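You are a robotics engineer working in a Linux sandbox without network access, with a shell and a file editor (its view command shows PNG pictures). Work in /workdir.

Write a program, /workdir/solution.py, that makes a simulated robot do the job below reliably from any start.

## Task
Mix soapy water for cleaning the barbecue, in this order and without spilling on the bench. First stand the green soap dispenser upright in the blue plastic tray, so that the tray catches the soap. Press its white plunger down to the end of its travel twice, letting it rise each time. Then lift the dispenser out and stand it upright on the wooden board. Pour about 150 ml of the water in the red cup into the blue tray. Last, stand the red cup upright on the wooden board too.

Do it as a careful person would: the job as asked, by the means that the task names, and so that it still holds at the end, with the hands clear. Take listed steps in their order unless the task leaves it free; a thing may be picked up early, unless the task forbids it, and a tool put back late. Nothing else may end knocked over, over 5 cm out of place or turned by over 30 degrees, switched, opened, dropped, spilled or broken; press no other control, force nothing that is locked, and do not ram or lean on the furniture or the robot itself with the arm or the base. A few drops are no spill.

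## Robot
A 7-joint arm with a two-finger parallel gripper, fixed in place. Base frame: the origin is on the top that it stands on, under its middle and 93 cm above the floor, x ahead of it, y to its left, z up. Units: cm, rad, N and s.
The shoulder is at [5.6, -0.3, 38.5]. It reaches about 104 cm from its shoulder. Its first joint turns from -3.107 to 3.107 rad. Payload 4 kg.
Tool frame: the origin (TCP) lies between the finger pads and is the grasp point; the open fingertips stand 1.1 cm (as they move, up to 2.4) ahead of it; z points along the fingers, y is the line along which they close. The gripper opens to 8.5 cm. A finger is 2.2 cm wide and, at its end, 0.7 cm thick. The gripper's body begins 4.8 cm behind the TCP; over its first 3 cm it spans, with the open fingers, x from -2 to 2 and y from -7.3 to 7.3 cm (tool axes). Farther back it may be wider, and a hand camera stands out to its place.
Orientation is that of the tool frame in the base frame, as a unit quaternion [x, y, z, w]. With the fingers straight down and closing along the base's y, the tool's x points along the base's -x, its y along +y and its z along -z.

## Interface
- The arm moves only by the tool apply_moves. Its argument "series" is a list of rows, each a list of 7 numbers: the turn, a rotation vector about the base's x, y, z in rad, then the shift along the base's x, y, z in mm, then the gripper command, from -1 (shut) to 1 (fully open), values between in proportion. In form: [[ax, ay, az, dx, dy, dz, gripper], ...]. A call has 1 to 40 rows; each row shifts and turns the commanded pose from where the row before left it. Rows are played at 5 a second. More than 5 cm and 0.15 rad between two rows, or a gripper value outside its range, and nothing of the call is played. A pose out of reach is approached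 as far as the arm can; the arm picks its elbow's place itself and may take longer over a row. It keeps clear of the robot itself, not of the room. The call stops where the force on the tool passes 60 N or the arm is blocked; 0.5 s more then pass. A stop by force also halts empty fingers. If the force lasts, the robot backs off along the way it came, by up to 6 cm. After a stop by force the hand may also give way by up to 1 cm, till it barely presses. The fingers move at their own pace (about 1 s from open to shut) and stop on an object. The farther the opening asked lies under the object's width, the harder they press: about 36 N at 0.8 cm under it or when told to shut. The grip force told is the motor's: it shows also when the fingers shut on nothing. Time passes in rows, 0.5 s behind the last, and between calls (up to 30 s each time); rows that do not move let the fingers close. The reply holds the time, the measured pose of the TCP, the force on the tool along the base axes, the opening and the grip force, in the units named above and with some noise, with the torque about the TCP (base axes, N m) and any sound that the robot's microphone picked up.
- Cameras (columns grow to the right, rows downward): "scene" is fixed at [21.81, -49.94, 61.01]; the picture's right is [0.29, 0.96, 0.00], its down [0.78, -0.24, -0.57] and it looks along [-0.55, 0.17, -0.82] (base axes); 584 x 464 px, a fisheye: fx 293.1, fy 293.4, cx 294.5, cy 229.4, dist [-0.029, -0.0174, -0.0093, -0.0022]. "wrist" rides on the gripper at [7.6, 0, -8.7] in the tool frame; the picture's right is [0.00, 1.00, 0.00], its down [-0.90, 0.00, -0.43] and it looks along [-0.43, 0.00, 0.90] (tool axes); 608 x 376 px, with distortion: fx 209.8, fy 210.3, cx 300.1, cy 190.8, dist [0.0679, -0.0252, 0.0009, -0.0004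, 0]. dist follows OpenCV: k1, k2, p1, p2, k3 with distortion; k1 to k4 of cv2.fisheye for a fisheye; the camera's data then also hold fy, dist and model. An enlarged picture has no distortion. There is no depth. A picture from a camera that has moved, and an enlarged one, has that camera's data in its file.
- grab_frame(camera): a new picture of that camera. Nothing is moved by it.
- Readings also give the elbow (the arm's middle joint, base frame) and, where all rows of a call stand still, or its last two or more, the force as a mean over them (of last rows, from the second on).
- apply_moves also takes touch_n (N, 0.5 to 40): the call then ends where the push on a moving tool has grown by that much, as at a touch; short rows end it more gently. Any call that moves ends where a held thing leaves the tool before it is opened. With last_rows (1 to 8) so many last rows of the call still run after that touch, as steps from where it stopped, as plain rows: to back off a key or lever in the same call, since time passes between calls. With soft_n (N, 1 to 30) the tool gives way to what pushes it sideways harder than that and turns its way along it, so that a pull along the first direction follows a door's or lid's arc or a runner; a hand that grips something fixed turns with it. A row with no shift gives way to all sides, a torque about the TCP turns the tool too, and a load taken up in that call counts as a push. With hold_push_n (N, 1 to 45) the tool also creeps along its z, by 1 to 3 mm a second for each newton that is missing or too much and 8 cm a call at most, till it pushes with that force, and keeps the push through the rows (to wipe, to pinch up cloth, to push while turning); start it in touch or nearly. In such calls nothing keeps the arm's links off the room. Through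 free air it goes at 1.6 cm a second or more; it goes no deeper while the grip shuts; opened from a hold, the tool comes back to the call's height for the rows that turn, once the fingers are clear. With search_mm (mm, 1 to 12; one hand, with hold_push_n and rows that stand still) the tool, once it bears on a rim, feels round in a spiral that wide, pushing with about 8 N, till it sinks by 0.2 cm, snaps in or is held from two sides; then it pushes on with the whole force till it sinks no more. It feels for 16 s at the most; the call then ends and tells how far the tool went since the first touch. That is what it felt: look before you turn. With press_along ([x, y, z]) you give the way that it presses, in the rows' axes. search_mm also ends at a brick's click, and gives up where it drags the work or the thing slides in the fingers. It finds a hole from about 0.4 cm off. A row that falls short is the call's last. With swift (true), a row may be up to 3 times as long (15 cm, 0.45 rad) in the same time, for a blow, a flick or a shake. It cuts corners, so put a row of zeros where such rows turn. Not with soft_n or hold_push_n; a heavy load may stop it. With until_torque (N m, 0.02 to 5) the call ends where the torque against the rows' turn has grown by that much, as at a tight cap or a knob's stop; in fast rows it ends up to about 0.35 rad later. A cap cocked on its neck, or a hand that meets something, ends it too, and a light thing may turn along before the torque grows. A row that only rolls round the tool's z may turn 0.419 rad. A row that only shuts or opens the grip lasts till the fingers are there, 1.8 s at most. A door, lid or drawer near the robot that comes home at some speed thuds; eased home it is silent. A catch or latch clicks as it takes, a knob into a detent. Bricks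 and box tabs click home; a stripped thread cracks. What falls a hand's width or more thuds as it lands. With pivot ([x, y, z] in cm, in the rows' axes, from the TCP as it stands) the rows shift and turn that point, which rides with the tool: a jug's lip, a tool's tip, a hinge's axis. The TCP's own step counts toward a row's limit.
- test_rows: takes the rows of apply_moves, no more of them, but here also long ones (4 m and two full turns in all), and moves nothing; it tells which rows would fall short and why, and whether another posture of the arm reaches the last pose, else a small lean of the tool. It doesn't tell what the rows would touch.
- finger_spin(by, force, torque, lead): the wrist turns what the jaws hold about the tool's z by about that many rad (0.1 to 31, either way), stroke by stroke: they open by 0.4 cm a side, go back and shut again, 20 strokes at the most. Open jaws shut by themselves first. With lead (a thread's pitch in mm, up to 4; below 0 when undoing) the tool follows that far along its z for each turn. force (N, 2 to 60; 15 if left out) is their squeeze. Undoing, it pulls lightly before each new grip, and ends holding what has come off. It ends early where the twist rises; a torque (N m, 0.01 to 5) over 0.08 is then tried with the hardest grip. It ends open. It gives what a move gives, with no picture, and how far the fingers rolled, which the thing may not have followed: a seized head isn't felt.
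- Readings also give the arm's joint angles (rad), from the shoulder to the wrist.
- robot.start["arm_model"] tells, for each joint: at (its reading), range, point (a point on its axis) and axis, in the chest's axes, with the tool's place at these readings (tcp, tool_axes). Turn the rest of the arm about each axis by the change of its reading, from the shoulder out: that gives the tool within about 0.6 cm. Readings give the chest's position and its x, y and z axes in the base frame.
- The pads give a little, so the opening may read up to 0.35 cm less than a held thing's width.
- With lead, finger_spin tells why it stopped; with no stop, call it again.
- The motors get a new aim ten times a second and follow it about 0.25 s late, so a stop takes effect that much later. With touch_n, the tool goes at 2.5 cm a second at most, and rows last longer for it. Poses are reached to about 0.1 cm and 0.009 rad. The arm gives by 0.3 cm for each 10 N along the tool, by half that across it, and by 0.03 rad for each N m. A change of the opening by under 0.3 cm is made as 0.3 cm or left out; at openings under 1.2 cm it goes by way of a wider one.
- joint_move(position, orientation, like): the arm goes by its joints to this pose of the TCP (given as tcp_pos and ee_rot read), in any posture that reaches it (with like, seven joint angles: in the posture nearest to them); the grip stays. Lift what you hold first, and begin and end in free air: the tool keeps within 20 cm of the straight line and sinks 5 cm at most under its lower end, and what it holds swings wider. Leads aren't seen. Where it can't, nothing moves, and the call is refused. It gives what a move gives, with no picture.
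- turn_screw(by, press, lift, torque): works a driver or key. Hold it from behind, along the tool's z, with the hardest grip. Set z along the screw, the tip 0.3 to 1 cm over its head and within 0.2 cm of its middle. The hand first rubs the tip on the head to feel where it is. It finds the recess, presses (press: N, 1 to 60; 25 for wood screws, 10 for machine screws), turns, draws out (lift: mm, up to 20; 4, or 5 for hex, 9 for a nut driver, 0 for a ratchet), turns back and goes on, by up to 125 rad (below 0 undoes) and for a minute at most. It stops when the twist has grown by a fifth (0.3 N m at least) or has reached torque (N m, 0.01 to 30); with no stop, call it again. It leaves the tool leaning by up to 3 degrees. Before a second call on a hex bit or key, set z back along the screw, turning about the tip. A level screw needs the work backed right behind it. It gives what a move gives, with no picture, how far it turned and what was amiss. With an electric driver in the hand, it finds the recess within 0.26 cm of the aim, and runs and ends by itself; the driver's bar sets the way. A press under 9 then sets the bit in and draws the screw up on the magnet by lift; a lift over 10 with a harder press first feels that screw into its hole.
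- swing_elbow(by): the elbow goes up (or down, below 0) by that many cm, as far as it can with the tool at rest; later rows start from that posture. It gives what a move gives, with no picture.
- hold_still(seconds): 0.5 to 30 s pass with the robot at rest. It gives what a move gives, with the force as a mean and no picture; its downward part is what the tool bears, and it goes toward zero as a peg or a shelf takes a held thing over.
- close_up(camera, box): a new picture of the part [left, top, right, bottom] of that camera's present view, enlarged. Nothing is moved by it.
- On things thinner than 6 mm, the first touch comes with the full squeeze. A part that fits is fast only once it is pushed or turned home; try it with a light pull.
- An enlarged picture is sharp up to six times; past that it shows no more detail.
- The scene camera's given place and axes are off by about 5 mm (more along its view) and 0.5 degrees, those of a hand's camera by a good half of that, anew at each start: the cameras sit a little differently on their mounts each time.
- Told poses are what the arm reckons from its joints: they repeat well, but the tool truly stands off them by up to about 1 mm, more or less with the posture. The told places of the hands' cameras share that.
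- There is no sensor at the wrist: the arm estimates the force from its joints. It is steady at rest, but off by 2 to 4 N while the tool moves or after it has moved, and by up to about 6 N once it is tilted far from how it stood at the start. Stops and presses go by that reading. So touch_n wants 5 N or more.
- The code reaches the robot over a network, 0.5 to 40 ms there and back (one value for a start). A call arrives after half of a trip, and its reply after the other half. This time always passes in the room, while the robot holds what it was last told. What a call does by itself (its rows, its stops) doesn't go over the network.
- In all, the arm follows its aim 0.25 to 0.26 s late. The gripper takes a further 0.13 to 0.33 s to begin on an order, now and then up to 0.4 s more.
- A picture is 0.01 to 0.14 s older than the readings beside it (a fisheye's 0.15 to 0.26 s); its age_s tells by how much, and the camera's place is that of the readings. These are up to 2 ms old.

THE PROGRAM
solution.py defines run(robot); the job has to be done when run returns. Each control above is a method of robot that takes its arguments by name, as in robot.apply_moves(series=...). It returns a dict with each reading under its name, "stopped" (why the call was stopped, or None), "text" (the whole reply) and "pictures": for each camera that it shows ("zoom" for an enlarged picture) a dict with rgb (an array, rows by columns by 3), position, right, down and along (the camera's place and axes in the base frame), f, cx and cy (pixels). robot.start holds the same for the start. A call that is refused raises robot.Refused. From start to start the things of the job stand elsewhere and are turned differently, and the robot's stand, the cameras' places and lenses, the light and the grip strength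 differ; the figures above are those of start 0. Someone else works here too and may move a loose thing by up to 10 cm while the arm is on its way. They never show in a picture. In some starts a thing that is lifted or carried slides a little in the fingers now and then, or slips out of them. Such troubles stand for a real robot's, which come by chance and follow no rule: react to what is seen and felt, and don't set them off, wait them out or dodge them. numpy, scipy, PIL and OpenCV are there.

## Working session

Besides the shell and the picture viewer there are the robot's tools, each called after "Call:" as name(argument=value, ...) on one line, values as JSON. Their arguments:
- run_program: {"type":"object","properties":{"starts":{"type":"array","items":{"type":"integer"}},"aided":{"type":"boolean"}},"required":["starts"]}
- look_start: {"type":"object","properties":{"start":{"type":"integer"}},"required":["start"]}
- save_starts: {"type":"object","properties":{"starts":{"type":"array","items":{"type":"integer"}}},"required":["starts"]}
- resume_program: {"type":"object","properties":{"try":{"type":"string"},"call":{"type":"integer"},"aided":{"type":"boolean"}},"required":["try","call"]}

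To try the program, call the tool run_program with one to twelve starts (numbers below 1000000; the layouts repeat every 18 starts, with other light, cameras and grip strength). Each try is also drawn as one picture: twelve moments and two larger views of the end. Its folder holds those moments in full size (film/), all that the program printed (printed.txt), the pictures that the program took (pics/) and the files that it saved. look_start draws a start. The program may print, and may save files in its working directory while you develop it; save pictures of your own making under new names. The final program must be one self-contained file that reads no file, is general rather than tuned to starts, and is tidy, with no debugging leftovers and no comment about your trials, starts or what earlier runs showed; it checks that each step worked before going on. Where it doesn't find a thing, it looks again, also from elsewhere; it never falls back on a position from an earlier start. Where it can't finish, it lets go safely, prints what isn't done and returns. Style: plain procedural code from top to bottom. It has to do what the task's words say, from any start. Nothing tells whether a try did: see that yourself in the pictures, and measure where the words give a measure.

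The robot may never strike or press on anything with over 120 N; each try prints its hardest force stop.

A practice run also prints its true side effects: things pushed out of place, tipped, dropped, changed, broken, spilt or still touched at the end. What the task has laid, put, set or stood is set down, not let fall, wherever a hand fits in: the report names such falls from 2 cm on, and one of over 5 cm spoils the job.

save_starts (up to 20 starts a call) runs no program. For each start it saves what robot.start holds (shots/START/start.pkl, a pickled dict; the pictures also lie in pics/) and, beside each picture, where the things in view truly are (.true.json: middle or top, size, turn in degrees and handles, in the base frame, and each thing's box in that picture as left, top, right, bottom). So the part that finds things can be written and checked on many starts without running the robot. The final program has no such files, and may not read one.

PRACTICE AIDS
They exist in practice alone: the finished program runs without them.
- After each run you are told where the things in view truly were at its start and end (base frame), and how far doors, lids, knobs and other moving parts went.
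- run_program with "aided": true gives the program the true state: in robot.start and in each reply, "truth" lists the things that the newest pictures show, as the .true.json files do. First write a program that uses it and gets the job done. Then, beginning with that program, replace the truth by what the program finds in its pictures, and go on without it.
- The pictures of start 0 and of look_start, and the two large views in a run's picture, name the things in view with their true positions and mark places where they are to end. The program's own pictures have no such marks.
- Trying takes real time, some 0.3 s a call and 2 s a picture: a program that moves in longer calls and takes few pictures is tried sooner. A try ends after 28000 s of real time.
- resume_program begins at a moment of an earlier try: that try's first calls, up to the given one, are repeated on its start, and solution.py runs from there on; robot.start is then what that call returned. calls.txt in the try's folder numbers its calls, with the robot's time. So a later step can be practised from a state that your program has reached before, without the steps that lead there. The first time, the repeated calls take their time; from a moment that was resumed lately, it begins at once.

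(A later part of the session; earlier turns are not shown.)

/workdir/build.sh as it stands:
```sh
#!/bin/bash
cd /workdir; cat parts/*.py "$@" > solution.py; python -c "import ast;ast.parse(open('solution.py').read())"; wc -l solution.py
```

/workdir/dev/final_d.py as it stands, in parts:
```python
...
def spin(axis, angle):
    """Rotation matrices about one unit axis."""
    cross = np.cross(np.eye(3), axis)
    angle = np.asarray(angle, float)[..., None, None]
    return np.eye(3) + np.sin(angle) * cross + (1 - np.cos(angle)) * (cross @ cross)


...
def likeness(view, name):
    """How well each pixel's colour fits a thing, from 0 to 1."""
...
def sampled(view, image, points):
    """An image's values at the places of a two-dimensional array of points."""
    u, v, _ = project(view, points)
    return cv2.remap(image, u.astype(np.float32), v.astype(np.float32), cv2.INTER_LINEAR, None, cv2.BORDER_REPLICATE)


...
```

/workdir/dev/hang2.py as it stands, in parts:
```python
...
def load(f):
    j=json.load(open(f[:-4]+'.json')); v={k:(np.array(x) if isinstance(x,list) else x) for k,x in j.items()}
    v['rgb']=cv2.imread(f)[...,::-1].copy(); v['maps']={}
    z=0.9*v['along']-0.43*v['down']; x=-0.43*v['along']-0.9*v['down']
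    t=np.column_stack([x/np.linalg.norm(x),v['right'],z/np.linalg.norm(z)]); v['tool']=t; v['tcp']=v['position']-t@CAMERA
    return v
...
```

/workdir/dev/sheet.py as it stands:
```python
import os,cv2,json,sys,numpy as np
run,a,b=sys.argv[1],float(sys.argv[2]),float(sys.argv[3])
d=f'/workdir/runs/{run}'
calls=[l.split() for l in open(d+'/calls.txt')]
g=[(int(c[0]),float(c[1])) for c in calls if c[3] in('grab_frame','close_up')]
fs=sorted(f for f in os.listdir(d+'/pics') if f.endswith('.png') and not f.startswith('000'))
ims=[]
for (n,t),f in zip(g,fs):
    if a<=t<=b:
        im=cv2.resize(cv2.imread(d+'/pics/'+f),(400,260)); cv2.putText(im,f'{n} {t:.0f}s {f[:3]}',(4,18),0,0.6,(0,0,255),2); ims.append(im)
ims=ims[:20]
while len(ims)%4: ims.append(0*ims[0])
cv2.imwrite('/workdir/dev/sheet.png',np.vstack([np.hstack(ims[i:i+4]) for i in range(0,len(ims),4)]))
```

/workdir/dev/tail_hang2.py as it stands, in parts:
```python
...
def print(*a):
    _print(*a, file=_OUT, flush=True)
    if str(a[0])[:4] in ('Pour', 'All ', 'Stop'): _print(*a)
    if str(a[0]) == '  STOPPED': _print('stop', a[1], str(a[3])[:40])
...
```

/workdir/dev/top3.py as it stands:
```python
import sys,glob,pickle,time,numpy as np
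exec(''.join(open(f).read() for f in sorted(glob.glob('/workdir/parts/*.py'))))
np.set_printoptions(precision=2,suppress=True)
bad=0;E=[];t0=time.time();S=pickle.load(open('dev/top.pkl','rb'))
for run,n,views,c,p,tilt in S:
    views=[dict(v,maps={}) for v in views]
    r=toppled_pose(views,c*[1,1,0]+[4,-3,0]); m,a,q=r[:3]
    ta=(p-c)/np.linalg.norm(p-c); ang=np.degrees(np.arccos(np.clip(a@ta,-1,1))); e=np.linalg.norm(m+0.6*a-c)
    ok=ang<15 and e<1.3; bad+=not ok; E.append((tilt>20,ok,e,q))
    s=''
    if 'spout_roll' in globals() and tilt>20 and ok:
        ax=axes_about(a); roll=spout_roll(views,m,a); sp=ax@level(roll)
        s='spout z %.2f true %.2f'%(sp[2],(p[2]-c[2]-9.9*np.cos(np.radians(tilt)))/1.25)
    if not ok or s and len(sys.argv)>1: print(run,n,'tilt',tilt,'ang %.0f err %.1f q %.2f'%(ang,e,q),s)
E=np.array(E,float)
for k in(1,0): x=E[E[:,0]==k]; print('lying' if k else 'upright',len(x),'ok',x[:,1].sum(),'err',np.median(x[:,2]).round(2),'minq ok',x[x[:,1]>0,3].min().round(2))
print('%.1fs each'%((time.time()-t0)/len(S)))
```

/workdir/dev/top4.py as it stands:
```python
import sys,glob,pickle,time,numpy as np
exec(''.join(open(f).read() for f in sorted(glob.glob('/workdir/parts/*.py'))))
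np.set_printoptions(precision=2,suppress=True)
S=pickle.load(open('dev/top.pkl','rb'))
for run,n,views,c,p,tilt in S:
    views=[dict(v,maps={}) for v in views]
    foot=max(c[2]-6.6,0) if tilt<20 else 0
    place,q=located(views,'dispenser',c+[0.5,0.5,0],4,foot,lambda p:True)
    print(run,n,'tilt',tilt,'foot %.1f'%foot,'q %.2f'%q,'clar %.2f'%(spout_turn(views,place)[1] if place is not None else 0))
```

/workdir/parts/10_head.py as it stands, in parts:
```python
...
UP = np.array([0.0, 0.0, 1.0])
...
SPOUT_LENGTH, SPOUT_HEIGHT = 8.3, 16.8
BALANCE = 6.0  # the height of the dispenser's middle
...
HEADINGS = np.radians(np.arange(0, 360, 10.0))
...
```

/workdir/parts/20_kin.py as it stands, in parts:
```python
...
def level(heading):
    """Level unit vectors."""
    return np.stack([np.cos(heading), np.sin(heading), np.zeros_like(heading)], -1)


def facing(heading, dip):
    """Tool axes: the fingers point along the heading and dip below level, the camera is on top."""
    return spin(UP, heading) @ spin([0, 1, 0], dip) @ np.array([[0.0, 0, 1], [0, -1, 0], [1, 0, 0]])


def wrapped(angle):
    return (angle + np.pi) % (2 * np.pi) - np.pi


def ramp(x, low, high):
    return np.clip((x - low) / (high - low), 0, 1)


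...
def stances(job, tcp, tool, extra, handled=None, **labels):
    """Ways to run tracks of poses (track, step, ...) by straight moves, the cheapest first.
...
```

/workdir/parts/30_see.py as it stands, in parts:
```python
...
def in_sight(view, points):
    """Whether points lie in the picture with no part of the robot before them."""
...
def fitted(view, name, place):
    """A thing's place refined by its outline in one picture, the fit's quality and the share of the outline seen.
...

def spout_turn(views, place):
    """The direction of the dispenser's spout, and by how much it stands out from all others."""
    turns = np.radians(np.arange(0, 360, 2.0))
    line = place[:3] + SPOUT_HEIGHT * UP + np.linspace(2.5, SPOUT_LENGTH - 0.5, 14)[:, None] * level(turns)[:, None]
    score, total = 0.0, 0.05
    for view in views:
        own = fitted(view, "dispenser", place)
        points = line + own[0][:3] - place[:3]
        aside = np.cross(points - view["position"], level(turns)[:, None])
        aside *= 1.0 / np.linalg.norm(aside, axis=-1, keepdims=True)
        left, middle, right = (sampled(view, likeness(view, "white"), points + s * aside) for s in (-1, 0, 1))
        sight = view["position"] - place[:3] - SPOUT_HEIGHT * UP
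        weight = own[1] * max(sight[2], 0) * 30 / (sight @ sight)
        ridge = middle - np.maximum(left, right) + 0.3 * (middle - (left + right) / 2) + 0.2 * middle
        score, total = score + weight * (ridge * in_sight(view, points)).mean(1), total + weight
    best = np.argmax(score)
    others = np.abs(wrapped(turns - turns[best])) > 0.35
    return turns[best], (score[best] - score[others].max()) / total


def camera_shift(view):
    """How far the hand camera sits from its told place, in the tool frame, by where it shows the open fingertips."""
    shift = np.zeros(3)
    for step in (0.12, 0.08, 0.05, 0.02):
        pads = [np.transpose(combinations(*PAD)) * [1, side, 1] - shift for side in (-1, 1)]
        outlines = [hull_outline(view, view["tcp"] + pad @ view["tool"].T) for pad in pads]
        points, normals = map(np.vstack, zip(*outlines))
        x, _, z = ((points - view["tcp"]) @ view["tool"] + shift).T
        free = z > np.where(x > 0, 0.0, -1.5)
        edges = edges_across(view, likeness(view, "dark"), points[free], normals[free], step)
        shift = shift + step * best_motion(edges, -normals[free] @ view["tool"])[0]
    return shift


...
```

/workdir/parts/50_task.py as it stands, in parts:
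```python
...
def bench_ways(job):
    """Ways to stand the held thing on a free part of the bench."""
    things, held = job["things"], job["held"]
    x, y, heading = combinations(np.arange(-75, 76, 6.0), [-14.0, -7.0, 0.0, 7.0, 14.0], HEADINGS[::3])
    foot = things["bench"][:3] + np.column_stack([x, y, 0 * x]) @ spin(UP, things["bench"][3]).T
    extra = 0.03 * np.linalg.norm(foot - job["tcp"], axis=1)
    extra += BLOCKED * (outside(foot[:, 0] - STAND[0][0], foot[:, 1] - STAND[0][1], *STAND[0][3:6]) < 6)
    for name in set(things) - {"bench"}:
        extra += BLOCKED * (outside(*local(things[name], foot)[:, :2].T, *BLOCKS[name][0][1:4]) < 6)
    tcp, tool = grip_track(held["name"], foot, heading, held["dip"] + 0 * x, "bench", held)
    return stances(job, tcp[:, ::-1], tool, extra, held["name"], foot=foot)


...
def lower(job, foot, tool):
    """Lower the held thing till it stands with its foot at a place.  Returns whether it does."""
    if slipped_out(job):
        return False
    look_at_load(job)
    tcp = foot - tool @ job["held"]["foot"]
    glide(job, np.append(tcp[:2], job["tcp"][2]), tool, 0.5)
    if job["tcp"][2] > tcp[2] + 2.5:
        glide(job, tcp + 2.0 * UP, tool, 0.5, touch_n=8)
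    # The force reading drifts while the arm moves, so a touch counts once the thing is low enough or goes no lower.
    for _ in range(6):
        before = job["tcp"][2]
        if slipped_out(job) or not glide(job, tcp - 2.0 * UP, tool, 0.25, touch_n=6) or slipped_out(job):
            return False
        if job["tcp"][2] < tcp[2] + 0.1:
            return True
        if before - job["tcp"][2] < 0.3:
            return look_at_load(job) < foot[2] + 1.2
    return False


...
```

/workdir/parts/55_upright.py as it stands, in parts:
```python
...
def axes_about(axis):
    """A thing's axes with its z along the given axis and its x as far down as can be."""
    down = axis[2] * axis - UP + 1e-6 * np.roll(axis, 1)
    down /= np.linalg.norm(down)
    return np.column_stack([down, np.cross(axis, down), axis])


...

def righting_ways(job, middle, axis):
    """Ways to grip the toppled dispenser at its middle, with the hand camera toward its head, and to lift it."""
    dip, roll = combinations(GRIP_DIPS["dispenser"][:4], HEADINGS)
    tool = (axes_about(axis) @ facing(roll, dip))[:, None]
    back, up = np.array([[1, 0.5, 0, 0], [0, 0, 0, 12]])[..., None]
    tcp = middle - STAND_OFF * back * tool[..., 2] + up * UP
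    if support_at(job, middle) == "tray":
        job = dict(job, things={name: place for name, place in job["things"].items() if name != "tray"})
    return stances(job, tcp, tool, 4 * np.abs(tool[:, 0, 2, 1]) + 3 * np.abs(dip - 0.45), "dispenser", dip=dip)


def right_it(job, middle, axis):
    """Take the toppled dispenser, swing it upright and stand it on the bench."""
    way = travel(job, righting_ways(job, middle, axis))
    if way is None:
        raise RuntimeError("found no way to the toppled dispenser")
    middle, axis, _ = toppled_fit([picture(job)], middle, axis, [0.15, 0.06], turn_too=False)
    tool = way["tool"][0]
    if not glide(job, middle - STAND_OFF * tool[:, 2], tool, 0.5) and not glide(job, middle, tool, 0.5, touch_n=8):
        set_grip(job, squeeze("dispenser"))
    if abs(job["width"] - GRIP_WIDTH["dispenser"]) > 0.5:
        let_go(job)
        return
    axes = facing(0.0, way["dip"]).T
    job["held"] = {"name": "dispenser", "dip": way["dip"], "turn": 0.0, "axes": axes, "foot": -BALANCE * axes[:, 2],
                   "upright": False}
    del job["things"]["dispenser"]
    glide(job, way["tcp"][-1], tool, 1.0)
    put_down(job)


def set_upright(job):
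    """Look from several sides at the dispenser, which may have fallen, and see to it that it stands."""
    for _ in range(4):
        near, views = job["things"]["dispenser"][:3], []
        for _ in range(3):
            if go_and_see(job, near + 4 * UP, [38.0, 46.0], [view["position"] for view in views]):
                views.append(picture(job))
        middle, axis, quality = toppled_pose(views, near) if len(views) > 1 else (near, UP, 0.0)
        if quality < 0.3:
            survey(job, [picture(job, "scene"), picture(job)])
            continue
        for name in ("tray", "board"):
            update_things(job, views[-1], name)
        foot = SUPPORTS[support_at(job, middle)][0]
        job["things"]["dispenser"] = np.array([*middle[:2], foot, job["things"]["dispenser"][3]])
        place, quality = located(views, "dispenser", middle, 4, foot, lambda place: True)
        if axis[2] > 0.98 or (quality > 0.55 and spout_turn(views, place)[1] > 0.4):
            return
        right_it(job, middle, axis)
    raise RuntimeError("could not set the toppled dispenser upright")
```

```bash
cd /workdir && python - <<'E'
p='parts/55_upright.py'; s=open(p).read()
s=s.replace('''def righting_ways(job, middle, axis):
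    """Ways to grip the toppled dispenser at its middle, with the hand camera toward its head, and to lift it."""
''','''def spout_roll(views, middle, axis):
    """How far the toppled dispenser's spout is rolled from pointing down."""
    spouts = np.linspace(3, SPOUT_LENGTH - 0.5, 12)[:, None] * (level(HEADINGS) @ axes_about(axis).T)[:, None]
    spouts += middle + (SPOUT_HEIGHT - BALANCE) * axis
    white = sum(sampled(view, cv2.GaussianBlur(likeness(view, "white"), (0, 0), 3), spouts).mean(1) for view in views)
    return HEADINGS[np.argmax(white * (spouts[:, -1, 2] > -1.5))]


def righting_ways(job, middle, axis, spout):
    """Ways to grip the toppled dispenser at its middle, with the hand camera beside its spout, and to lift it."""
''')
s=s.replace('''    return stances(job, tcp, tool, 4 * np.abs(tool[:, 0, 2, 1]) + 3 * np.abs(dip - 0.45), "dispenser", dip=dip)
''','''    turn = wrapped(spout - roll)
    extra = 4 * np.abs(tool[:, 0, 2, 1]) + 3 * np.abs(dip - 0.45) + 7 * ramp(np.abs(turn), 2.45, 3.05)
    return stances(job, tcp, tool, extra, "dispenser", dip=dip, turn=turn)
''')
s=s.replace('def right_it(job, middle, axis):','def right_it(job, middle, axis, spout):').replace('righting_ways(job, middle, axis))','righting_ways(job, middle, axis, spout))')
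s=s.replace('''    axes = facing(0.0, way["dip"]).T
    job["held"] = {"name": "dispenser", "dip": way["dip"], "turn": 0.0, "axes": axes, "foot": -BALANCE * axes[:, 2],
                   "upright": False}''','''    axes = facing(-way["turn"], way["dip"]).T
    job["held"] = {"name": "dispenser", "dip": way["dip"], "turn": way["turn"], "axes": axes,
                   "foot": -BALANCE * axes[:, 2], "upright": False}''')
s=s.replace('        right_it(job, middle, axis)\n','        right_it(job, middle, axis, spout_roll(views, middle, axis))\n').replace('    for _ in range(4):\n        near, views','    for _ in range(6):\n        near, views')
open(p,'w').write(s)
E
OMP_NUM_THREADS=1 python dev/top3.py v; sed -n 1,60p parts/20_kin.py | grep -n -A8 "def facing"
```

```text
022_start10 208 tilt 90 ang 9 err 0.3 q 0.74 spout z -0.87 true 0.08
022_start6 116 tilt 90 ang 9 err 0.3 q 0.61 spout z 0.34 true -0.16
025_start10 121 tilt 90 ang 7 err 0.4 q 0.70 spout z -0.50 true -0.48
025_start16 62 tilt 90 ang 9 err 0.3 q 0.67 spout z 0.94 true 0.16
025_start16 102 tilt 90 ang 8 err 0.2 q 0.69 spout z 0.87 true 0.08
025_start17 72 tilt 90 ang 7 err 0.4 q 0.70 spout z -0.17 true -0.24
028_start17 64 tilt 90 ang 6 err 0.4 q 0.69 spout z 0.87 true 0.80
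028_start8 91 tilt 90 ang 7 err 0.3 q 0.66 spout z 0.64 true 0.64
028_start9 72 tilt 90 ang 6 err 0.3 q 0.63 spout z 0.98 true 0.56
051_start546 130 tilt 83 ang 6 err 0.2 q 0.67 spout z 0.98 true -0.49
051_start546 174 tilt 83 ang 6 err 0.3 q 0.66 spout z -0.86 true -0.49
051_start546 202 tilt 83 ang 6 err 0.4 q 0.64 spout z -0.86 true -0.57
051_start556 71 tilt 90 ang 8 err 0.3 q 0.69 spout z -0.50 true -0.48
051_start556 98 tilt 90 ang 10 err 0.3 q 0.67 spout z -0.64 true -0.48
053_start561 68 tilt 90 ang 9 err 0.2 q 0.49 spout z 0.98 true 0.88
053_start568 77 tilt 90 ang 4 err 0.4 q 0.69 spout z 0.17 true 0.88
053_start568 103 tilt 90 ang 6 err 0.6 q 0.69 spout z 0.98 true 0.88
053_start568 144 tilt 90 ang 6 err 0.6 q 0.67 spout z 0.00 true 0.88
053_start568 169 tilt 90 ang 6 err 0.6 q 0.70 spout z -0.64 true 0.88
053_start574 83 tilt 90 ang 4 err 0.6 q 0.62 spout z 0.98 true 0.88
053_start574 111 tilt 90 ang 5 err 0.3 q 0.66 spout z 0.98 true 0.96
053_start574 151 tilt 90 ang 5 err 0.3 q 0.66 spout z 0.98 true 0.88
053_start574 197 tilt 90 ang 8 err 0.3 q 0.78 spout z 1.00 true -0.48
053_start561 20 tilt 0 ang 20 err 1.4 q 0.39 
lying 23 ok 23.0 err 0.33 minq ok 0.49
upright 23 ok 22.0 err 0.41 minq ok 0.38
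3.4s each
17:def facing(heading, dip):
18-    """Tool axes: the fingers point along the heading and dip below level, the camera is on top."""
19-    return spin(UP, heading) @ spin([0, 1, 0], dip) @ np.array([[0.0, 0, 1], [0, -1, 0], [1, 0, 0]])
20-
21-
22-def wrapped(angle):
23-    return (angle + np.pi) % (2 * np.pi) - np.pi
24-
25-
```

```bash
cd /workdir && python - <<'E'
p='parts/30_see.py'; s=open(p).read()
old=s[s.index('def spout_turn'):s.index('def camera_shift')]
new='''def spout_likeness(view, head, directions):
    """How much like a thin white tube a picture looks along each direction from the dispenser's head."""
    points = head + np.linspace(2.5, SPOUT_LENGTH - 0.5, 14)[:, None] * directions[:, None]
    aside = np.cross(points - view["position"], directions[:, None])
    aside /= np.linalg.norm(aside, axis=-1, keepdims=True)
    left, middle, right = (sampled(view, likeness(view, "white"), points + s * aside) for s in (-1, 0, 1))
    ridge = middle - np.maximum(left, right) + 0.3 * (middle - (left + right) / 2) + 0.2 * middle
    return (ridge * in_sight(view, points)).mean(1)


def spout_turn(views, place):
    """The direction of the standing dispenser's spout, and by how much it stands out from all others."""
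    turns = np.radians(np.arange(0, 360, 2.0))
    score, total = 0.0, 0.05
    for view in views:
        own, quality, _ = fitted(view, "dispenser", place)
        sight = view["position"] - place[:3] - SPOUT_HEIGHT * UP
        weight = quality * max(sight[2], 0) * 30 / (sight @ sight)
        score, total = score + weight * spout_likeness(view, own[:3] + SPOUT_HEIGHT * UP, level(turns)), total + weight
    best = np.argmax(score)
    others = np.abs(wrapped(turns - turns[best])) > 0.35
    return turns[best], (score[best] - score[others].max()) / total


'''
open(p,'w').write(s.replace(old,new))
p='parts/55_upright.py'; s=open(p).read()
old=s[s.index('def spout_roll'):s.index('def righting_ways')]
new='''def spout_roll(views, middle, axis):
    """How far the toppled dispenser's spout is rolled from pointing down."""
    rolls, head = np.radians(np.arange(0, 360, 3.0)), middle + (SPOUT_HEIGHT - BALANCE) * axis
    directions = level(rolls) @ axes_about(axis).T
    score = sum(spout_likeness(view, head + shift * axis, directions).clip(0) ** 2
                for view in views for shift in (-0.5, 0.0, 0.5))
    return rolls[np.argmax(score * (head[2] + SPOUT_LENGTH * directions[:, 2] > -1.5))]


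'''
open(p,'w').write(s.replace(old,new))
E
OMP_NUM_THREADS=1 python dev/top3.py v;  OMP_NUM_THREADS=1 python dev/top4.py | tail -4
```

```text
022_start10 208 tilt 90 ang 9 err 0.3 q 0.74 spout z 0.00 true 0.08
022_start6 116 tilt 90 ang 9 err 0.3 q 0.61 spout z 0.95 true -0.16
025_start10 121 tilt 90 ang 7 err 0.4 q 0.70 spout z -0.54 true -0.48
025_start16 62 tilt 90 ang 9 err 0.3 q 0.67 spout z 0.05 true 0.16
025_start16 102 tilt 90 ang 8 err 0.2 q 0.69 spout z -0.00 true 0.08
025_start17 72 tilt 90 ang 7 err 0.4 q 0.70 spout z -0.31 true -0.24
028_start17 64 tilt 90 ang 6 err 0.4 q 0.69 spout z 0.91 true 0.80
028_start8 91 tilt 90 ang 7 err 0.3 q 0.66 spout z 0.71 true 0.64
028_start9 72 tilt 90 ang 6 err 0.3 q 0.63 spout z 0.99 true 0.56
051_start546 130 tilt 83 ang 6 err 0.2 q 0.67 spout z -0.63 true -0.49
051_start546 174 tilt 83 ang 6 err 0.3 q 0.66 spout z -0.59 true -0.49
051_start546 202 tilt 83 ang 6 err 0.4 q 0.64 spout z -0.59 true -0.57
051_start556 71 tilt 90 ang 8 err 0.3 q 0.69 spout z -0.50 true -0.48
051_start556 98 tilt 90 ang 10 err 0.3 q 0.67 spout z -0.54 true -0.48
053_start561 68 tilt 90 ang 9 err 0.2 q 0.49 spout z 0.98 true 0.88
053_start568 77 tilt 90 ang 4 err 0.4 q 0.69 spout z 0.99 true 0.88
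053_start568 103 tilt 90 ang 6 err 0.6 q 0.69 spout z 0.98 true 0.88
053_start568 144 tilt 90 ang 6 err 0.6 q 0.67 spout z 1.00 true 0.88
053_start568 169 tilt 90 ang 6 err 0.6 q 0.70 spout z 1.00 true 0.88
053_start574 83 tilt 90 ang 4 err 0.6 q 0.62 spout z -0.74 true 0.88
053_start574 111 tilt 90 ang 5 err 0.3 q 0.66 spout z 0.99 true 0.96
053_start574 151 tilt 90 ang 5 err 0.3 q 0.66 spout z 0.98 true 0.88
053_start574 197 tilt 90 ang 8 err 0.3 q 0.78 spout z -0.59 true -0.48
053_start561 20 tilt 0 ang 20 err 1.4 q 0.39 
lying 23 ok 23.0 err 0.33 minq ok 0.49
upright 23 ok 22.0 err 0.41 minq ok 0.38
3.5s each
052_start556 57 tilt 0 foot 0.0 q 0.66 clar 0.79
053_start561 20 tilt 0 foot 0.0 q 0.64 clar 0.79
053_start570 70 tilt 0 foot 0.0 q 0.68 clar 0.93
053_start573 74 tilt 0 foot 0.0 q 0.71 clar 1.11
```

```bash
cd /workdir && ./build.sh dev/tail_hang2.py && ls runs | tail -3
```

```text
1656 solution.py
053_start570
053_start573
053_start574
```

Call:
run_program(starts=[561,568,574,546,556,579], aided=true)

```text
start 561: the program ran to its end; ended at 140 s after 93 calls; force stops 0; side effects: none; picture: runs/054_start561/film.png
truly, at the start (base frame, cm): dish soap dispenser middle [32.7, 12.1, 6.6], turned 105.0 degrees; blue plastic tray middle [58.2, 8.8, 2.8], turned -153.0 degrees; dish soap pump middle [33.9, 12.4, 16.5], slid to -0.0 (shut 0.0, open 1.3); wooden board middle [102.3, 8.3, 1.1], turned -78.0 degrees; plastic cup middle [15.0, 31.7, 5.0], turned -56.0 degrees
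truly, at the end (base frame, cm): dish soap dispenser middle [30.9, 26.0, 6.6], turned 135.0 degrees; blue plastic tray middle [58.2, 8.8, 2.8], turned -153.0 degrees; dish soap pump middle [31.7, 26.8, 16.5], slid to -0.0 (shut 0.0, open 1.3); wooden board middle [102.3, 8.3, 1.1], turned -78.0 degrees; plastic cup middle [15.0, 31.7, 5.0], turned -56.0 degrees; washing-up liquid middle [5.0, 32.3, 11.3], turned 90.0 degrees
truly, parts that move: dish soap pump slides from 0 (shut) to 13 (open) mm: -0 at the start, -0 to 0.2 on the way, -0 at the end
spout dip 27 turn 94; caught tcp 15.2 tilt 5 foot -0.1; after tcp 19.0 tilt 10 foot -0.2; regripped tcp 13.2 tilt 1 foot 5.5;

start 568: the program ran to its end; ended at 223 s after 145 calls; force stops 0; side effects: none; picture: runs/054_start568/film.png
truly, at the start (base frame, cm): dish soap dispenser middle [47.9, 0.1, 6.6], turned 166.0 degrees; blue plastic tray middle [49.1, 24.6, 2.8], turned 89.0 degrees; dish soap pump middle [48.2, 1.3, 16.5], slid to -0.0 (shut 0.0, open 1.3); wooden board middle [82.8, 11.6, 1.1], turned 140.0 degrees; plastic cup middle [32.8, 29.9, 5.0], turned -69.0 degrees
truly, at the end (base frame, cm): dish soap dispenser middle [20.9, 5.1, 6.6], turned 3.0 degrees; blue plastic tray middle [49.1, 24.6, 2.8], turned 89.0 degrees; dish soap pump middle [20.9, 3.9, 16.5], slid to -0.0 (shut 0.0, open 1.3); wooden board middle [82.8, 11.6, 1.1], turned 140.0 degrees; plastic cup middle [32.8, 29.9, 5.0], turned -69.0 degrees
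truly, parts that move: dish soap pump slides from 0 (shut) to 13 (open) mm: -0 at the start, -0 to 0.2 on the way, -0 at the end
spout dip 27 turn 116; caught tcp 15.5 tilt 36 foot -0.2; after tcp 19.1 tilt 90 foot -0.8; HANGS tcp 15.9 tilt 90 foot 11.3; regripped tcp 13.1 tilt 0 foot 5.5;

start 574: the program ran to its end; ended at 240 s after 146 calls; force stops 0; side effects: none; picture: runs/054_start574/film.png
truly, at the start (base frame, cm): dish soap dispenser middle [46.2, -18.0, 6.6], turned -17.0 degrees; blue plastic tray middle [49.9, -41.8, 2.8], turned 126.0 degrees; dish soap pump middle [45.8, -19.2, 16.5], slid to -0.0 (shut 0.0, open 1.3); wooden board middle [76.9, -69.3, 1.1], turned 161.0 degrees; plastic cup middle [25.7, -21.3, 5.0], turned -45.0 degrees
truly, at the end (base frame, cm): dish soap dispenser middle [75.4, -37.4, 6.6], turned 49.0 degrees; blue plastic tray middle [49.9, -41.8, 2.8], turned 126.0 degrees; dish soap pump middle [76.3, -38.2, 16.5], slid to -0.0 (shut 0.0, open 1.3); wooden board middle [76.9, -69.3, 1.1], turned 161.0 degrees; plastic cup middle [25.7, -21.3, 5.0], turned -45.0 degrees
truly, parts that move: dish soap pump slides from 0 (shut) to 13 (open) mm: -0 at the start, -0 to -0 on the way, -0 at the end; top bench drawer slides from 0 (shut) to 330 (open) mm: 0 at the start, 0 to 0 on the way, 0 at the end
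spout dip 33 turn -126; caught tcp 15.2 tilt 20 foot -0.2; HANGS tcp 19.6 tilt 38 foot 3.7; after tcp 14.6 tilt 90 foot -0.7; HANGS tcp 16.2 tilt 91 foot 11.8; regripped tcp 13.1 tilt 0 foot 5.4;

start 546: the program ran to its end; ended at 174 s after 119 calls; force stops 0; side effects: none; picture: runs/054_start546/film.png
truly, at the start (base frame, cm): dish soap dispenser middle [5.7, -24.3, 6.6], turned -68.0 degrees; blue plastic tray middle [8.9, -42.6, 2.8], turned 11.0 degrees; dish soap pump middle [4.6, -24.8, 16.5], slid to -0.0 (shut 0.0, open 1.3); wooden board middle [11.0, -84.4, 1.1], turned -150.0 degrees; plastic cup middle [33.7, 1.1, 5.0], turned -74.0 degrees
truly, at the end (base frame, cm): dish soap dispenser middle [-2.0, -23.1, 6.6], turned -92.0 degrees; blue plastic tray middle [8.9, -42.6, 2.8], turned 11.0 degrees; dish soap pump middle [-3.3, -23.0, 16.5], slid to -0.0 (shut 0.0, open 1.3); wooden board middle [11.0, -84.4, 1.1], turned -150.0 degrees; plastic cup middle [33.7, 1.1, 5.0], turned -74.0 degrees
truly, parts that move: dish soap pump slides from 0 (shut) to 13 (open) mm: -0 at the start, -0 to -0 on the way, -0 at the end; top bench drawer slides from 0 (shut) to 330 (open) mm: 0 at the start, 0 to 0 on the way, 0 at the end
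spout dip 48 turn 90; caught tcp 15.2 tilt 0 foot 0.0; after tcp 21.1 tilt 0 foot 0.0; regripped tcp 13.2 tilt 0 foot 5.5;

start 556: the program ran to its end; ended at 288 s after 171 calls; force stops 0; side effects: soap bottle tipped; picture: runs/054_start556/film.png
truly, at the start (base frame, cm): dish soap dispenser middle [46.2, -18.0, 6.6], turned -17.0 degrees; blue plastic tray middle [49.8, -41.8, 2.8], turned 126.0 degrees; dish soap pump middle [45.8, -19.2, 16.5], slid to -0.0 (shut 0.0, open 1.3); wooden board middle [76.9, -69.3, 1.1], turned 161.0 degrees; plastic cup middle [25.7, -21.3, 5.0], turned -45.0 degrees
truly, at the end (base frame, cm): dish soap dispenser middle [73.4, -42.2, 3.8], turned -131.0 degrees; blue plastic tray middle [49.8, -42.2, 2.8], turned 126.0 degrees; dish soap pump middle [80.9, -48.7, 4.9], slid to -0.0 (shut 0.0, open 1.3); wooden board middle [76.9, -69.3, 1.1], turned 161.0 degrees; plastic cup middle [25.7, -21.3, 5.0], turned -45.0 degrees
truly, parts that move: dish soap pump slides from 0 (shut) to 13 (open) mm: -0 at the start, -0 to -0 on the way, -0 at the end; top bench drawer slides from 0 (shut) to 330 (open) mm: 0 at the start, 0 to 0 on the way, 0 at the end
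spout dip 33 turn -126; caught tcp 15.2 tilt 19 foot -0.2; HANGS tcp 19.6 tilt 40 foot 3.8; after tcp 14.6 tilt 90 foot -0.1; HANGS tcp 15.6 tilt 90 foot 11.3; stop 150 stopped in row 6: the held thing left th
HANGS tcp 19.7 tilt 33 foot 3.6; Stopped: found no way to the toppled dispenser. Not done: stand the dispenser in the tray; press its plunger twice; stand the dispenser on the board; pour the water into the tray; stand the cup on the board.

start 579: the program ran to its end; ended at 136 s after 93 calls; force stops 0; side effects: none; picture: runs/054_start579/film.png
truly, at the start (base frame, cm): dish soap dispenser middle [32.7, 12.1, 6.6], turned 105.0 degrees; blue plastic tray middle [58.2, 8.8, 2.8], turned -153.0 degrees; dish soap pump middle [33.9, 12.4, 16.5], slid to -0.0 (shut 0.0, open 1.3); wooden board middle [102.3, 8.3, 1.1], turned -78.0 degrees; plastic cup middle [15.0, 31.7, 5.0], turned -56.0 degrees; washing-up liquid middle [5.0, 32.3, 11.3], turned 90.0 degrees
truly, at the end (base frame, cm): dish soap dispenser middle [31.0, 25.9, 6.6], turned 140.0 degrees; blue plastic tray middle [58.2, 8.8, 2.8], turned -153.0 degrees; dish soap pump middle [31.8, 26.9, 16.5], slid to -0.0 (shut 0.0, open 1.3); wooden board middle [102.3, 8.3, 1.1], turned -78.0 degrees; plastic cup middle [15.0, 31.7, 5.0], turned -56.0 degrees; washing-up liquid middle [5.0, 32.3, 11.3], turned 90.0 degrees
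truly, parts that move: dish soap pump slides from 0 (shut) to 13 (open) mm: -0 at the start, -0 to -0 on the way, -0 at the end
spout dip 27 turn 94; caught tcp 15.2 tilt 3 foot 0.0; after tcp 19.0 tilt 0 foot 0.0; regripped tcp 13.1 tilt 0 foot 5.5;
```

```bash
cd /workdir && grep -v "route\|look \|spout " runs/054_start556/debug.txt | cut -c1-210 | tail -32; python dev/sheet.py 054_start556 205 262 2>&1 | tail -1
```

```text
[ 78 132.9s] travel [] -> {'cost': 2.1} tcp [36.1  -0.33 34.41] w 8.51 q [ 0.67  0.1  -0.04  2.26 -2.34 -1.09  0.9 ] 0.1s
   toppled [ 51.11 -18.21   3.64] [0.14 0.99 0.04] q0.58 3.3s true [50.9, -17.5, 3.8] 90 pump [52.3, -7.7, 4.9]
[ 79 132.9s] stances n=126 best 6.36 0.0s
[ 91 158.0s] travel [] -> {'dip': 0.47, 'turn': -2.79, 'cost': 6.45} tcp [ 48.25 -12.69  13.83] w 8.51 q [-0.53  0.92 -0.84  2.17  1.69  1.11 -0.17] 0.2s
[105 181.8s] travel [] -> {'cost': 1.48} tcp [ 77.25 -39.46  11.48] w 7.42 q [-0.49  1.35 -0.47  1.19  2.16  1.   -2.27] 0.1s
[106 181.8s] load grip 5.6 foot z 5.9 true 5.4 tilt 8
[111 188.6s] load grip 5.7 foot z 0.2 true -0.2 tilt 7
[111 188.6s] lower [] -> True tcp [ 76.99 -38.9    5.86] w 7.42 q [-0.46  1.45 -0.43  1.14  2.22  1.   -2.35] 0.1s
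[113 192.6s] let_go [] -> None tcp [ 71.59 -29.6   11.28] w 8.51 q [-0.39  1.27 -0.47  1.51  2.16  1.21 -2.5 ] 0.0s
[115 196.6s] travel [] -> {'cost': 1.02} tcp [ 65.91 -25.93  27.12] w 8.51 q [-0.48  0.69 -0.41  1.66  1.33  0.67 -1.69] 0.1s
[121 206.0s] travel [] -> {'cost': 1.4} tcp [ 57.14 -46.87  34.44] w 8.51 q [-1.    0.87  0.07  0.94  2.36 -1.28 -1.53] 0.1s
[125 210.7s] travel [] -> {'cost': 3.43} tcp [ 48.71 -39.5   27.75] w 8.51 q [-1.16  0.66  0.01  1.9   1.62 -0.85 -0.73] 0.1s
   toppled [ 78.16 -39.95   6.07] [-0.35  0.29  0.89] q0.43 3.0s true [77.0, -38.8, 6.6] 0 pump [76.0, -38.1, 16.5]
[126 210.7s] set_upright None
[129 218.7s] travel [] -> {'cost': 0.81} tcp [ 62.28 -39.93  28.03] w 8.51 q [-0.8   0.73  0.06  1.44  2.19 -0.69 -1.63] 0.1s
[139 230.1s] travel [] -> {'cost': 1.82} tcp [ 62.46 -17.44  29.4 ] w 8.51 q [-0.17  0.69 -0.41  1.84  1.59  1.08 -2.33] 0.1s
[142 231.5s] stances n=389 best 7.38 0.0s
[144 235.6s] travel [] -> {'dip': 0.58, 'turn': -2.41, 'heading': 5.06, 'cost': 9.5} tcp [ 73.27 -28.84  14.  ] w 8.51 q [-0.28  1.22 -0.42  1.27  1.75  1.15 -2.28] 0.2s
[149 244.0s] close_in ['dispenser'] -> True tcp [ 76.9  -38.51   7.72] w 7.49 q [-0.37  1.41 -0.37  0.97  1.78  0.98 -2.12] 0.2s
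  STOPPED 150 apply_moves stopped in row 6: the held thing left the tool; the commanded pose is now the measured one clock: 245.6 | tcp_pos: [76.86, -38.59, 13.25] | ee_rot: [0.721, -0.504, 0.391, 0.272] | wris
[150 245.6s] lift [] -> False tcp [ 76.86 -38.59  13.25] w 6.63 q [-0.39  1.31 -0.41  1.02  1.75  1.01 -2.06] 0.0s
[150 245.6s] lower [] -> False tcp [ 76.86 -38.59  13.25] w 6.63 q [-0.39  1.31 -0.41  1.02  1.75  1.01 -2.06] 0.0s
[155 255.6s] travel [] -> {'cost': 0.79} tcp [ 74.24 -37.34  18.14] w 8.51 q [-0.48  1.12 -0.41  1.36  1.93  0.9  -2.19] 4.3s
[159 270.9s] let_go [] -> None tcp [ 68.11 -27.    14.65] w 8.51 q [-0.36  1.1  -0.43  1.66  2.    1.1  -2.51] 4.5s
[159 270.9s] take ['dispenser'] -> False tcp [ 68.11 -27.    14.65] w 8.51 q [-0.36  1.1  -0.43  1.66  2.    1.1  -2.51] 6.0s
[161 274.8s] travel [] -> {'cost': 0.89} tcp [ 59.4  -23.74  27.08] w 8.51 q [-0.3   0.5  -0.02  1.97  1.53  0.28 -1.85] 0.1s
[166 282.7s] travel [] -> {'cost': 1.49} tcp [ 54.42 -45.93  34.32] w 8.51 q [-1.04  0.91  0.05  0.85  2.4  -1.45 -1.42] 0.1s
[170 287.9s] travel [] -> {'cost': 2.59} tcp [ 69.15 -35.24  32.85] w 8.51 q [-0.4   1.08  0.85  0.43  2.28 -1.63 -2.44] 0.1s
   toppled [ 73.21 -42.12   3.93] [ 0.76 -0.65 -0.  ] q0.60 3.2s true [73.4, -42.2, 3.8] 90 pump [80.9, -48.7, 4.9]
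[171 287.9s] stances n=0 best 50.00 0.0s
[171 287.9s] travel [] -> None tcp [ 69.15 -35.24  32.85] w 8.51 q [-0.4   1.08  0.85  0.43  2.28 -1.63 -2.44] 0.0s
Stopped: found no way to the toppled dispenser. Not done: stand the dispenser in the tray; press its plunger twice; stand the dispenser on the board; pour the water into the tray; stand the cup on the board.
```

```bash
cd /workdir && python - <<'E'
p='parts/50_task.py'; s=open(p).read()
s=s.replace('''    """Ways to stand the held thing on a free part of the bench."""''','''    """Ways to stand the held thing on a free part of the bench, near enough to be gripped again from any side."""''')
s=s.replace('''    extra = 0.03 * np.linalg.norm(foot - job["tcp"], axis=1)
''','''    extra = 0.03 * np.linalg.norm(foot - job["tcp"], axis=1) + 2.5 * ramp(np.linalg.norm(foot, axis=1), 55, 85)
''')
open(p,'w').write(s)
E
./build.sh dev/tail_hang2.py
```

```text
1656 solution.py
```

Call:
run_program(starts=[592,610,586,577], aided=true)

```text
start 592: the program ran to its end; ended at 267 s after 170 calls; force stops 0; side effects: none; picture: runs/055_start592/film.png
truly, at the start (base frame, cm): dish soap dispenser middle [46.2, -18.0, 6.6], turned -17.0 degrees; blue plastic tray middle [49.9, -41.8, 2.8], turned 126.0 degrees; dish soap pump middle [45.8, -19.2, 16.5], slid to -0.0 (shut 0.0, open 1.3); wooden board middle [76.9, -69.3, 1.1], turned 161.0 degrees; plastic cup middle [25.7, -21.3, 5.0], turned -45.0 degrees; washing-up liquid middle [23.3, 12.0, 11.3], turned 45.0 degrees
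truly, at the end (base frame, cm): dish soap dispenser middle [41.8, -23.9, 6.6], turned 21.0 degrees; blue plastic tray middle [49.9, -41.8, 2.8], turned 126.0 degrees; dish soap pump middle [42.2, -25.0, 16.5], slid to -0.0 (shut 0.0, open 1.3); wooden board middle [76.9, -69.3, 1.1], turned 161.0 degrees; plastic cup middle [25.7, -21.3, 5.0], turned -45.0 degrees; washing-up liquid middle [23.3, 12.0, 11.3], turned 45.0 degrees
truly, parts that move: dish soap pump slides from 0 (shut) to 13 (open) mm: -0 at the start, -0 to -0 on the way, -0 at the end
spout stop 31 stopped in row 6: the held thing left th
dip 33 turn -106; caught tcp 15.3 tilt 6 foot 0.0; after tcp 19.7 tilt 0 foot 0.0; regripped tcp 13.2 tilt 0 foot 5.4;

start 610: the program ran to its end; ended at 278 s after 166 calls; force stops 0; side effects: none; picture: runs/055_start610/film.png
truly, at the start (base frame, cm): dish soap dispenser middle [46.2, -18.0, 6.6], turned -17.0 degrees; blue plastic tray middle [49.8, -41.8, 2.8], turned 126.0 degrees; dish soap pump middle [45.8, -19.2, 16.5], slid to -0.0 (shut 0.0, open 1.3); wooden board middle [76.9, -69.3, 1.1], turned 161.0 degrees; plastic cup middle [25.7, -21.3, 5.0], turned -45.0 degrees
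truly, at the end (base frame, cm): dish soap dispenser middle [47.5, -9.8, 6.6], turned 172.0 degrees; blue plastic tray middle [50.3, -42.7, 2.8], turned 125.0 degrees; dish soap pump middle [47.7, -8.6, 16.5], slid to -0.0 (shut 0.0, open 1.3); wooden board middle [76.9, -69.3, 1.1], turned 161.0 degrees; plastic cup middle [25.7, -21.3, 5.0], turned -45.0 degrees; washing-up liquid middle [23.3, 12.0, 11.3], turned 45.0 degrees
truly, parts that move: dish soap pump slides from 0 (shut) to 13 (open) mm: -0 at the start, -0 to -0 on the way, -0 at the end
spout dip 33 turn -126; caught tcp 15.3 tilt 22 foot -0.1; HANGS tcp 19.5 tilt 38 foot 3.6; after tcp 14.6 tilt 90 foot -0.1; HANGS tcp 15.6 tilt 90 foot 11.2; regripped tcp 13.2 tilt 0 foot 5.5;

start 586: the program ran to its end; ended at 234 s after 139 calls; force stops 0; side effects: none; picture: runs/055_start586/film.png
truly, at the start (base frame, cm): dish soap dispenser middle [47.9, 0.1, 6.6], turned 166.0 degrees; blue plastic tray middle [49.1, 24.6, 2.8], turned 89.0 degrees; dish soap pump middle [48.2, 1.3, 16.5], slid to -0.0 (shut 0.0, open 1.3); wooden board middle [82.8, 11.6, 1.1], turned 140.0 degrees; plastic cup middle [32.8, 29.9, 5.0], turned -69.0 degrees
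truly, at the end (base frame, cm): dish soap dispenser middle [21.1, 14.0, 6.6], turned -100.0 degrees; blue plastic tray middle [49.2, 26.1, 2.8], turned 91.0 degrees; dish soap pump middle [19.9, 14.3, 16.5], slid to -0.0 (shut 0.0, open 1.3); wooden board middle [82.8, 11.6, 1.1], turned 140.0 degrees; plastic cup middle [32.8, 29.9, 5.0], turned -69.0 degrees; washing-up liquid middle [-5.0, 34.0, 11.3], turned 90.0 degrees
truly, parts that move: dish soap pump slides from 0 (shut) to 13 (open) mm: -0 at the start, -0 to -0 on the way, -0 at the end
spout dip 33 turn 126; caught tcp 15.3 tilt 22 foot -0.1; HANGS tcp 19.7 tilt 38 foot 3.7; after tcp 14.7 tilt 90 foot -0.3; HANGS tcp 15.8 tilt 90 foot 11.3; regripped tcp 13.0 tilt 0 foot 5.5;

start 577: the program ran to its end; ended at 182 s after 114 calls; force stops 0; side effects: soap bottle tipped; spilled 6 ml or g; soap pump was pressed out of turn; something was spilt; picture: runs/055_start577/film.png
truly, at the start (base frame, cm): dish soap dispenser middle [21.1, 31.6, 6.6], turned 127.0 degrees; blue plastic tray middle [25.2, 53.4, 2.8], turned -124.0 degrees; dish soap pump middle [22.1, 32.4, 16.5], slid to -0.0 (shut 0.0, open 1.3); wooden board middle [64.8, 69.2, 1.1], turned 18.0 degrees; plastic cup middle [5.1, 36.8, 5.0], turned 118.0 degrees
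truly, at the end (base frame, cm): dish soap dispenser middle [24.0, 36.8, 3.7], turned 81.0 degrees; blue plastic tray middle [25.2, 53.4, 2.8], turned -124.0 degrees; dish soap pump middle [14.4, 38.9, 4.7], slid to -0.0 (shut 0.0, open 1.3); wooden board middle [64.8, 69.2, 1.1], turned 18.0 degrees; plastic cup middle [5.1, 36.8, 5.0], turned 118.0 degrees
truly, parts that move: dish soap pump slides from 0 (shut) to 13 (open) mm: -0 at the start, -0 to 9 on the way, -0 at the end
spout dip 27 turn -94; caught tcp 15.3 tilt 5 foot 0.0; HANGS tcp 18.9 tilt 30 foot 1.9; after tcp 14.9 tilt 40 foot -0.9; Stopped: found no way to the toppled dispenser. Not done: stand the dispenser in the tray; press its plunger twice; stand the dispenser on the board; pour the water into the tray; stand the cup on the board.
```

```bash
cd /workdir && python - <<'E'
import glob,re,numpy as np,collections
T=[]
for f in sorted(glob.glob('runs/0[34]*/debug.txt')):
    run=f.split('/')[1]
    if int(run[:3])<36 or int(run[:3])>47: continue
    L=open(f).read().split('\n')
    last=None
    for l in L:
        m=re.search(r"travel \[\] -> \{'dip': ([-\d.]+), 'turn': ([-\d.]+), 'heading'",l)
        if m: last=(float(m[1]),float(m[2]))
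        if "close_in ['dispenser'] -> True" in l and last: T.append((int(run.split('start')[1])%18,last[0],abs((last[1]+np.pi)%(2*np.pi)-np.pi)))
T=np.array(T); print(len(T), np.histogram(T[:,2],[0,.5,1,1.2,1.4,1.6,1.8,2.1,3.2]))
for k in range(18): print(k,np.sort(T[T[:,0]==k,2])[::-1][:8].round(1))
E
cat dev/slipouts.txt | cut -c1-170 | tail -30
```

```text
56 (array([20, 14, 13,  4,  2,  3,  0,  0]), array([0. , 0.5, 1. , 1.2, 1.4, 1.6, 1.8, 2.1, 3.2]))
0 [1.4 1.  1.  1.  1.  0.2 0. ]
1 []
2 []
3 []
4 []
5 []
6 [0.6 0.1]
7 [1.  0.4 0.4 0.3 0.2 0.2 0.2 0.2]
8 []
9 [1.6 1.5 1.3 1.2 1.  0.9 0.6 0.5]
10 []
11 []
12 [1.2 0.5 0.4]
13 [1.  0.5]
14 [1.6 1.6 1.6 1.3 1.3 1. ]
15 [1.1 1. ]
16 [0.9 0.9 0.8 0.2 0.2 0.2 0.2 0. ]
17 [1.  1.  1.  0.8 0.6]
028_start17 call 181 j z 13.54 dip 33 w 6.64 Fz -0.3
028_start4 call 31 j z 13.65 dip 33 w 6.64 Fz 1.0
028_start4 call 77 j z 12.42 dip 32 w 6.64 Fz 1.6
029_start317 call 35 a z 13.02 dip 33 w 6.63 Fz 1.1
029_start319 call 27 a z 13.27 dip 22 w 6.65 Fz -0.3
029_start324 call 115 a z 16.46 dip 27 w 6.64 Fz -2.5
030_start360 call 49 j z 14.4 dip 42 w 6.64 Fz -1.2
030_start363 call 48 j z 12.48 dip 27 w 6.45 Fz 1.7
030_start363 call 95 j z 16.17 dip 27 w 6.4 Fz 0.8
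030_start375 call 121 j z 12.33 dip 27 w 6.65 Fz 1.7
030_start386 call 30 j z 13.82 dip 27 w 6.65 Fz -0.6
031_start400 call 29 j z 12.23 dip 33 w 6.59 Fz -1.7
032_start432 call 109 a z 16.51 dip 27 w 6.61 Fz -1.8
032_start456 call 67 j z 13.01 dip 42 w 6.64 Fz -1.1
034_start1017 call 146 j z 17.45 dip 27 w 6.67 Fz -1.9
034_start1017 call 329 a z 9.97 dip 61 w 6.63 Fz -1.0
037_start480 call 65 j z 14.38 dip 22 w 6.64 Fz 2.0
037_start485 call 118 j z 11.99 dip 27 w 6.63 Fz -0.4
038_start1022 call 125 (no log)
038_start1029 call 82 (no log)
039_start1032 call 57 (no log)
039_start1051 call 123 (no log)
039_start1051 call 222 (no log)
042_start1051 call 24 j z 18.99 dip 48 w 6.65 Fz -0.1
043_start1051 call 14 j z 15.87 dip 48 w 6.65 Fz -0.3
044_start1058 call 102 (no log)
044_start1061 call 35 (no log)
044_start1061 call 145 (no log)
046_start1073 call 38 (no log)
046_start1079 call 70 (no log)
```

```bash
cd /workdir && cat > dev/hang5.py <<'E'
import sys,glob,pickle,numpy as np
exec(''.join(open(f).read() for f in sorted(glob.glob('/workdir/parts/*.py'))))
np.set_printoptions(precision=1,suppress=True)
for f in sorted(glob.glob('runs/05[345]_*/log.pkl')):
    L=pickle.load(open(f,'rb'))
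    for v in L['views']:
        T=v['truth'].get('dish soap dispenser'); P=v['truth'].get('dish soap pump'); w=v['view']
        if not T or not P or v['width']<8 or not(3<T['tilt']<60) or abs(np.linalg.norm(w['position']-w['tcp'])-11.5)>1: continue
        c,p=np.array(T['centre']),np.array(P['centre']); tool=w['tool']
        if np.linalg.norm(p-w['tcp'])>14: continue
        H=spin(UP,np.arctan2(tool[1,2],tool[0,2]))
        print(f[5:18],v['n'],'held' if v['held'] else '    ', 'turn %4.0f'%np.degrees(wrapped(v['held']['turn'])) if v['held'] else ' '*9,'tilt',T['tilt'],'tcpz %.1f'%w['tcp'][2],'foot',T['foot_top_z'][0],'centre',(c-w['tcp'])@H,'pump',(p-w['tcp'])@H)
E
OMP_NUM_THREADS=1 python dev/hang5.py
```

```text
053_start561/ 48 held turn   94 tilt 6 tcpz 15.2 foot -0.1 centre [-0.8  0.9 -8.3] pump [-0.8  1.1  1.7]
053_start568/ 56 held turn  116 tilt 28 tcpz 15.2 foot -0.1 centre [-2.7  3.8 -7.7] pump [-1.9  0.4  1.6]
053_start570/ 49                tilt 13 tcpz 16.6 foot 2.6 centre [-5.2  0.2 -6.4] pump [-2.6 -1.1  3.1]
053_start570/ 50 held turn  -66 tilt 9 tcpz 16.6 foot 2.8 centre [-4.6  0.1 -6.5] pump [-2.6 -1.1  3.2]
053_start573/ 46 held turn  -58 tilt 9 tcpz 13.7 foot 0.0 centre [-4.9  0.1 -6.3] pump [-2.8 -1.1  3.3]
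053_start573/ 49                tilt 9 tcpz 16.6 foot 2.9 centre [-5.1  0.1 -6.3] pump [-2.8 -1.1  3.3]
053_start573/ 50 held turn  -58 tilt 7 tcpz 16.6 foot 3.0 centre [-4.8  0.2 -6.3] pump [-2.8 -1.1  3.3]
053_start574/ 48 held turn -128 tilt 20 tcpz 15.3 foot -0.3 centre [-1.4 -2.2 -7.9] pump [ 0.5 -0.9  1.8]
053_start574/ 51                tilt 38 tcpz 19.7 foot 3.7 centre [-3.1 -5.2 -8.4] pump [ 0.5 -1.4  0.1]
053_start574/ 52 held turn -128 tilt 38 tcpz 19.7 foot 3.7 centre [-3.  -5.3 -8.4] pump [ 0.5 -1.4  0.1]
054_start556/ 44 held turn -126 tilt 19 tcpz 15.2 foot -0.2 centre [-1.2 -1.9 -7.8] pump [ 0.5 -0.8  2. ]
054_start556/ 47                tilt 41 tcpz 19.6 foot 3.8 centre [-3.4 -5.4 -8.3] pump [ 0.5 -1.5  0. ]
054_start556/ 48 held turn -126 tilt 40 tcpz 19.6 foot 3.8 centre [-3.3 -5.3 -8.3] pump [ 0.6 -1.5  0. ]
054_start556/ 153                tilt 34 tcpz 19.7 foot 3.6 centre [-2.3 -4.6 -8.4] pump [ 1.8 -3.   0.5]
054_start556/ 154 held turn -138 tilt 33 tcpz 19.7 foot 3.6 centre [-2.3 -4.6 -8.4] pump [ 1.8 -3.   0.5]
054_start561/ 48 held turn   94 tilt 5 tcpz 15.2 foot -0.1 centre [-0.7  0.7 -8.3] pump [-0.5  1.1  1.6]
054_start561/ 51                tilt 12 tcpz 19.0 foot -0.2 centre [  1.    5.  -11.8] pump [ 1.6  4.4 -1.9]
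054_start561/ 53                tilt 10 tcpz 19.0 foot -0.2 centre [  1.    5.2 -11.9] pump [ 1.6  4.9 -2. ]
054_start568/ 58 held turn  116 tilt 36 tcpz 15.5 foot -0.2 centre [-2.7  3.8 -8. ] pump [-1.3 -0.6  0.7]
054_start574/ 46 held turn -126 tilt 20 tcpz 15.2 foot -0.2 centre [-1.3 -2.2 -7.8] pump [ 0.4 -0.8  1.9]
054_start574/ 49                tilt 39 tcpz 19.6 foot 3.7 centre [-3.2 -5.3 -8.4] pump [ 0.5 -1.6  0.1]
054_start574/ 50 held turn -126 tilt 38 tcpz 19.6 foot 3.7 centre [-3.  -5.3 -8.4] pump [ 0.6 -1.6  0.1]
055_start577/ 73 held turn  -94 tilt 5 tcpz 15.3 foot 0.0 centre [-0.6 -0.8 -8.4] pump [-0.7 -1.2  1.5]
055_start577/ 76                tilt 32 tcpz 18.9 foot 1.9 centre [-1.2 -5.2 -9.2] pump [ 0.6 -1.5 -0.1]
055_start577/ 77 held turn  -94 tilt 30 tcpz 18.9 foot 1.9 centre [-0.9 -4.9 -9.2] pump [ 0.7 -1.5 -0. ]
055_start577/ 99                tilt 40 tcpz 14.9 foot -0.9 centre [-0.5 -0.6 -7.5] pump [-5.4  0.  -0. ]
055_start586/ 50 held turn  126 tilt 22 tcpz 15.3 foot -0.1 centre [-1.   2.5 -7.8] pump [0.1 0.3 1.8]
055_start586/ 53                tilt 38 tcpz 19.7 foot 3.7 centre [-2.4  5.4 -8.5] pump [-0.1  0.9  0.1]
055_start586/ 54 held turn  126 tilt 38 tcpz 19.7 foot 3.7 centre [-2.4  5.4 -8.5] pump [-0.1  0.9  0.1]
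055_start592/ 117 held turn -106 tilt 6 tcpz 15.3 foot 0.0 centre [-0.4 -1.6 -8.3] pump [-0.4 -1.7  1.6]
055_start610/ 50 held turn -126 tilt 22 tcpz 15.3 foot -0.1 centre [-1.  -2.5 -7.8] pump [ 0.1 -0.2  1.8]
055_start610/ 53                tilt 38 tcpz 19.5 foot 3.6 centre [-2.4 -5.4 -8.4] pump [ 0.1 -1.   0.1]
055_start610/ 54 held turn -126 tilt 38 tcpz 19.5 foot 3.6 centre [-2.4 -5.4 -8.4] pump [ 0.1 -1.   0.1]
```

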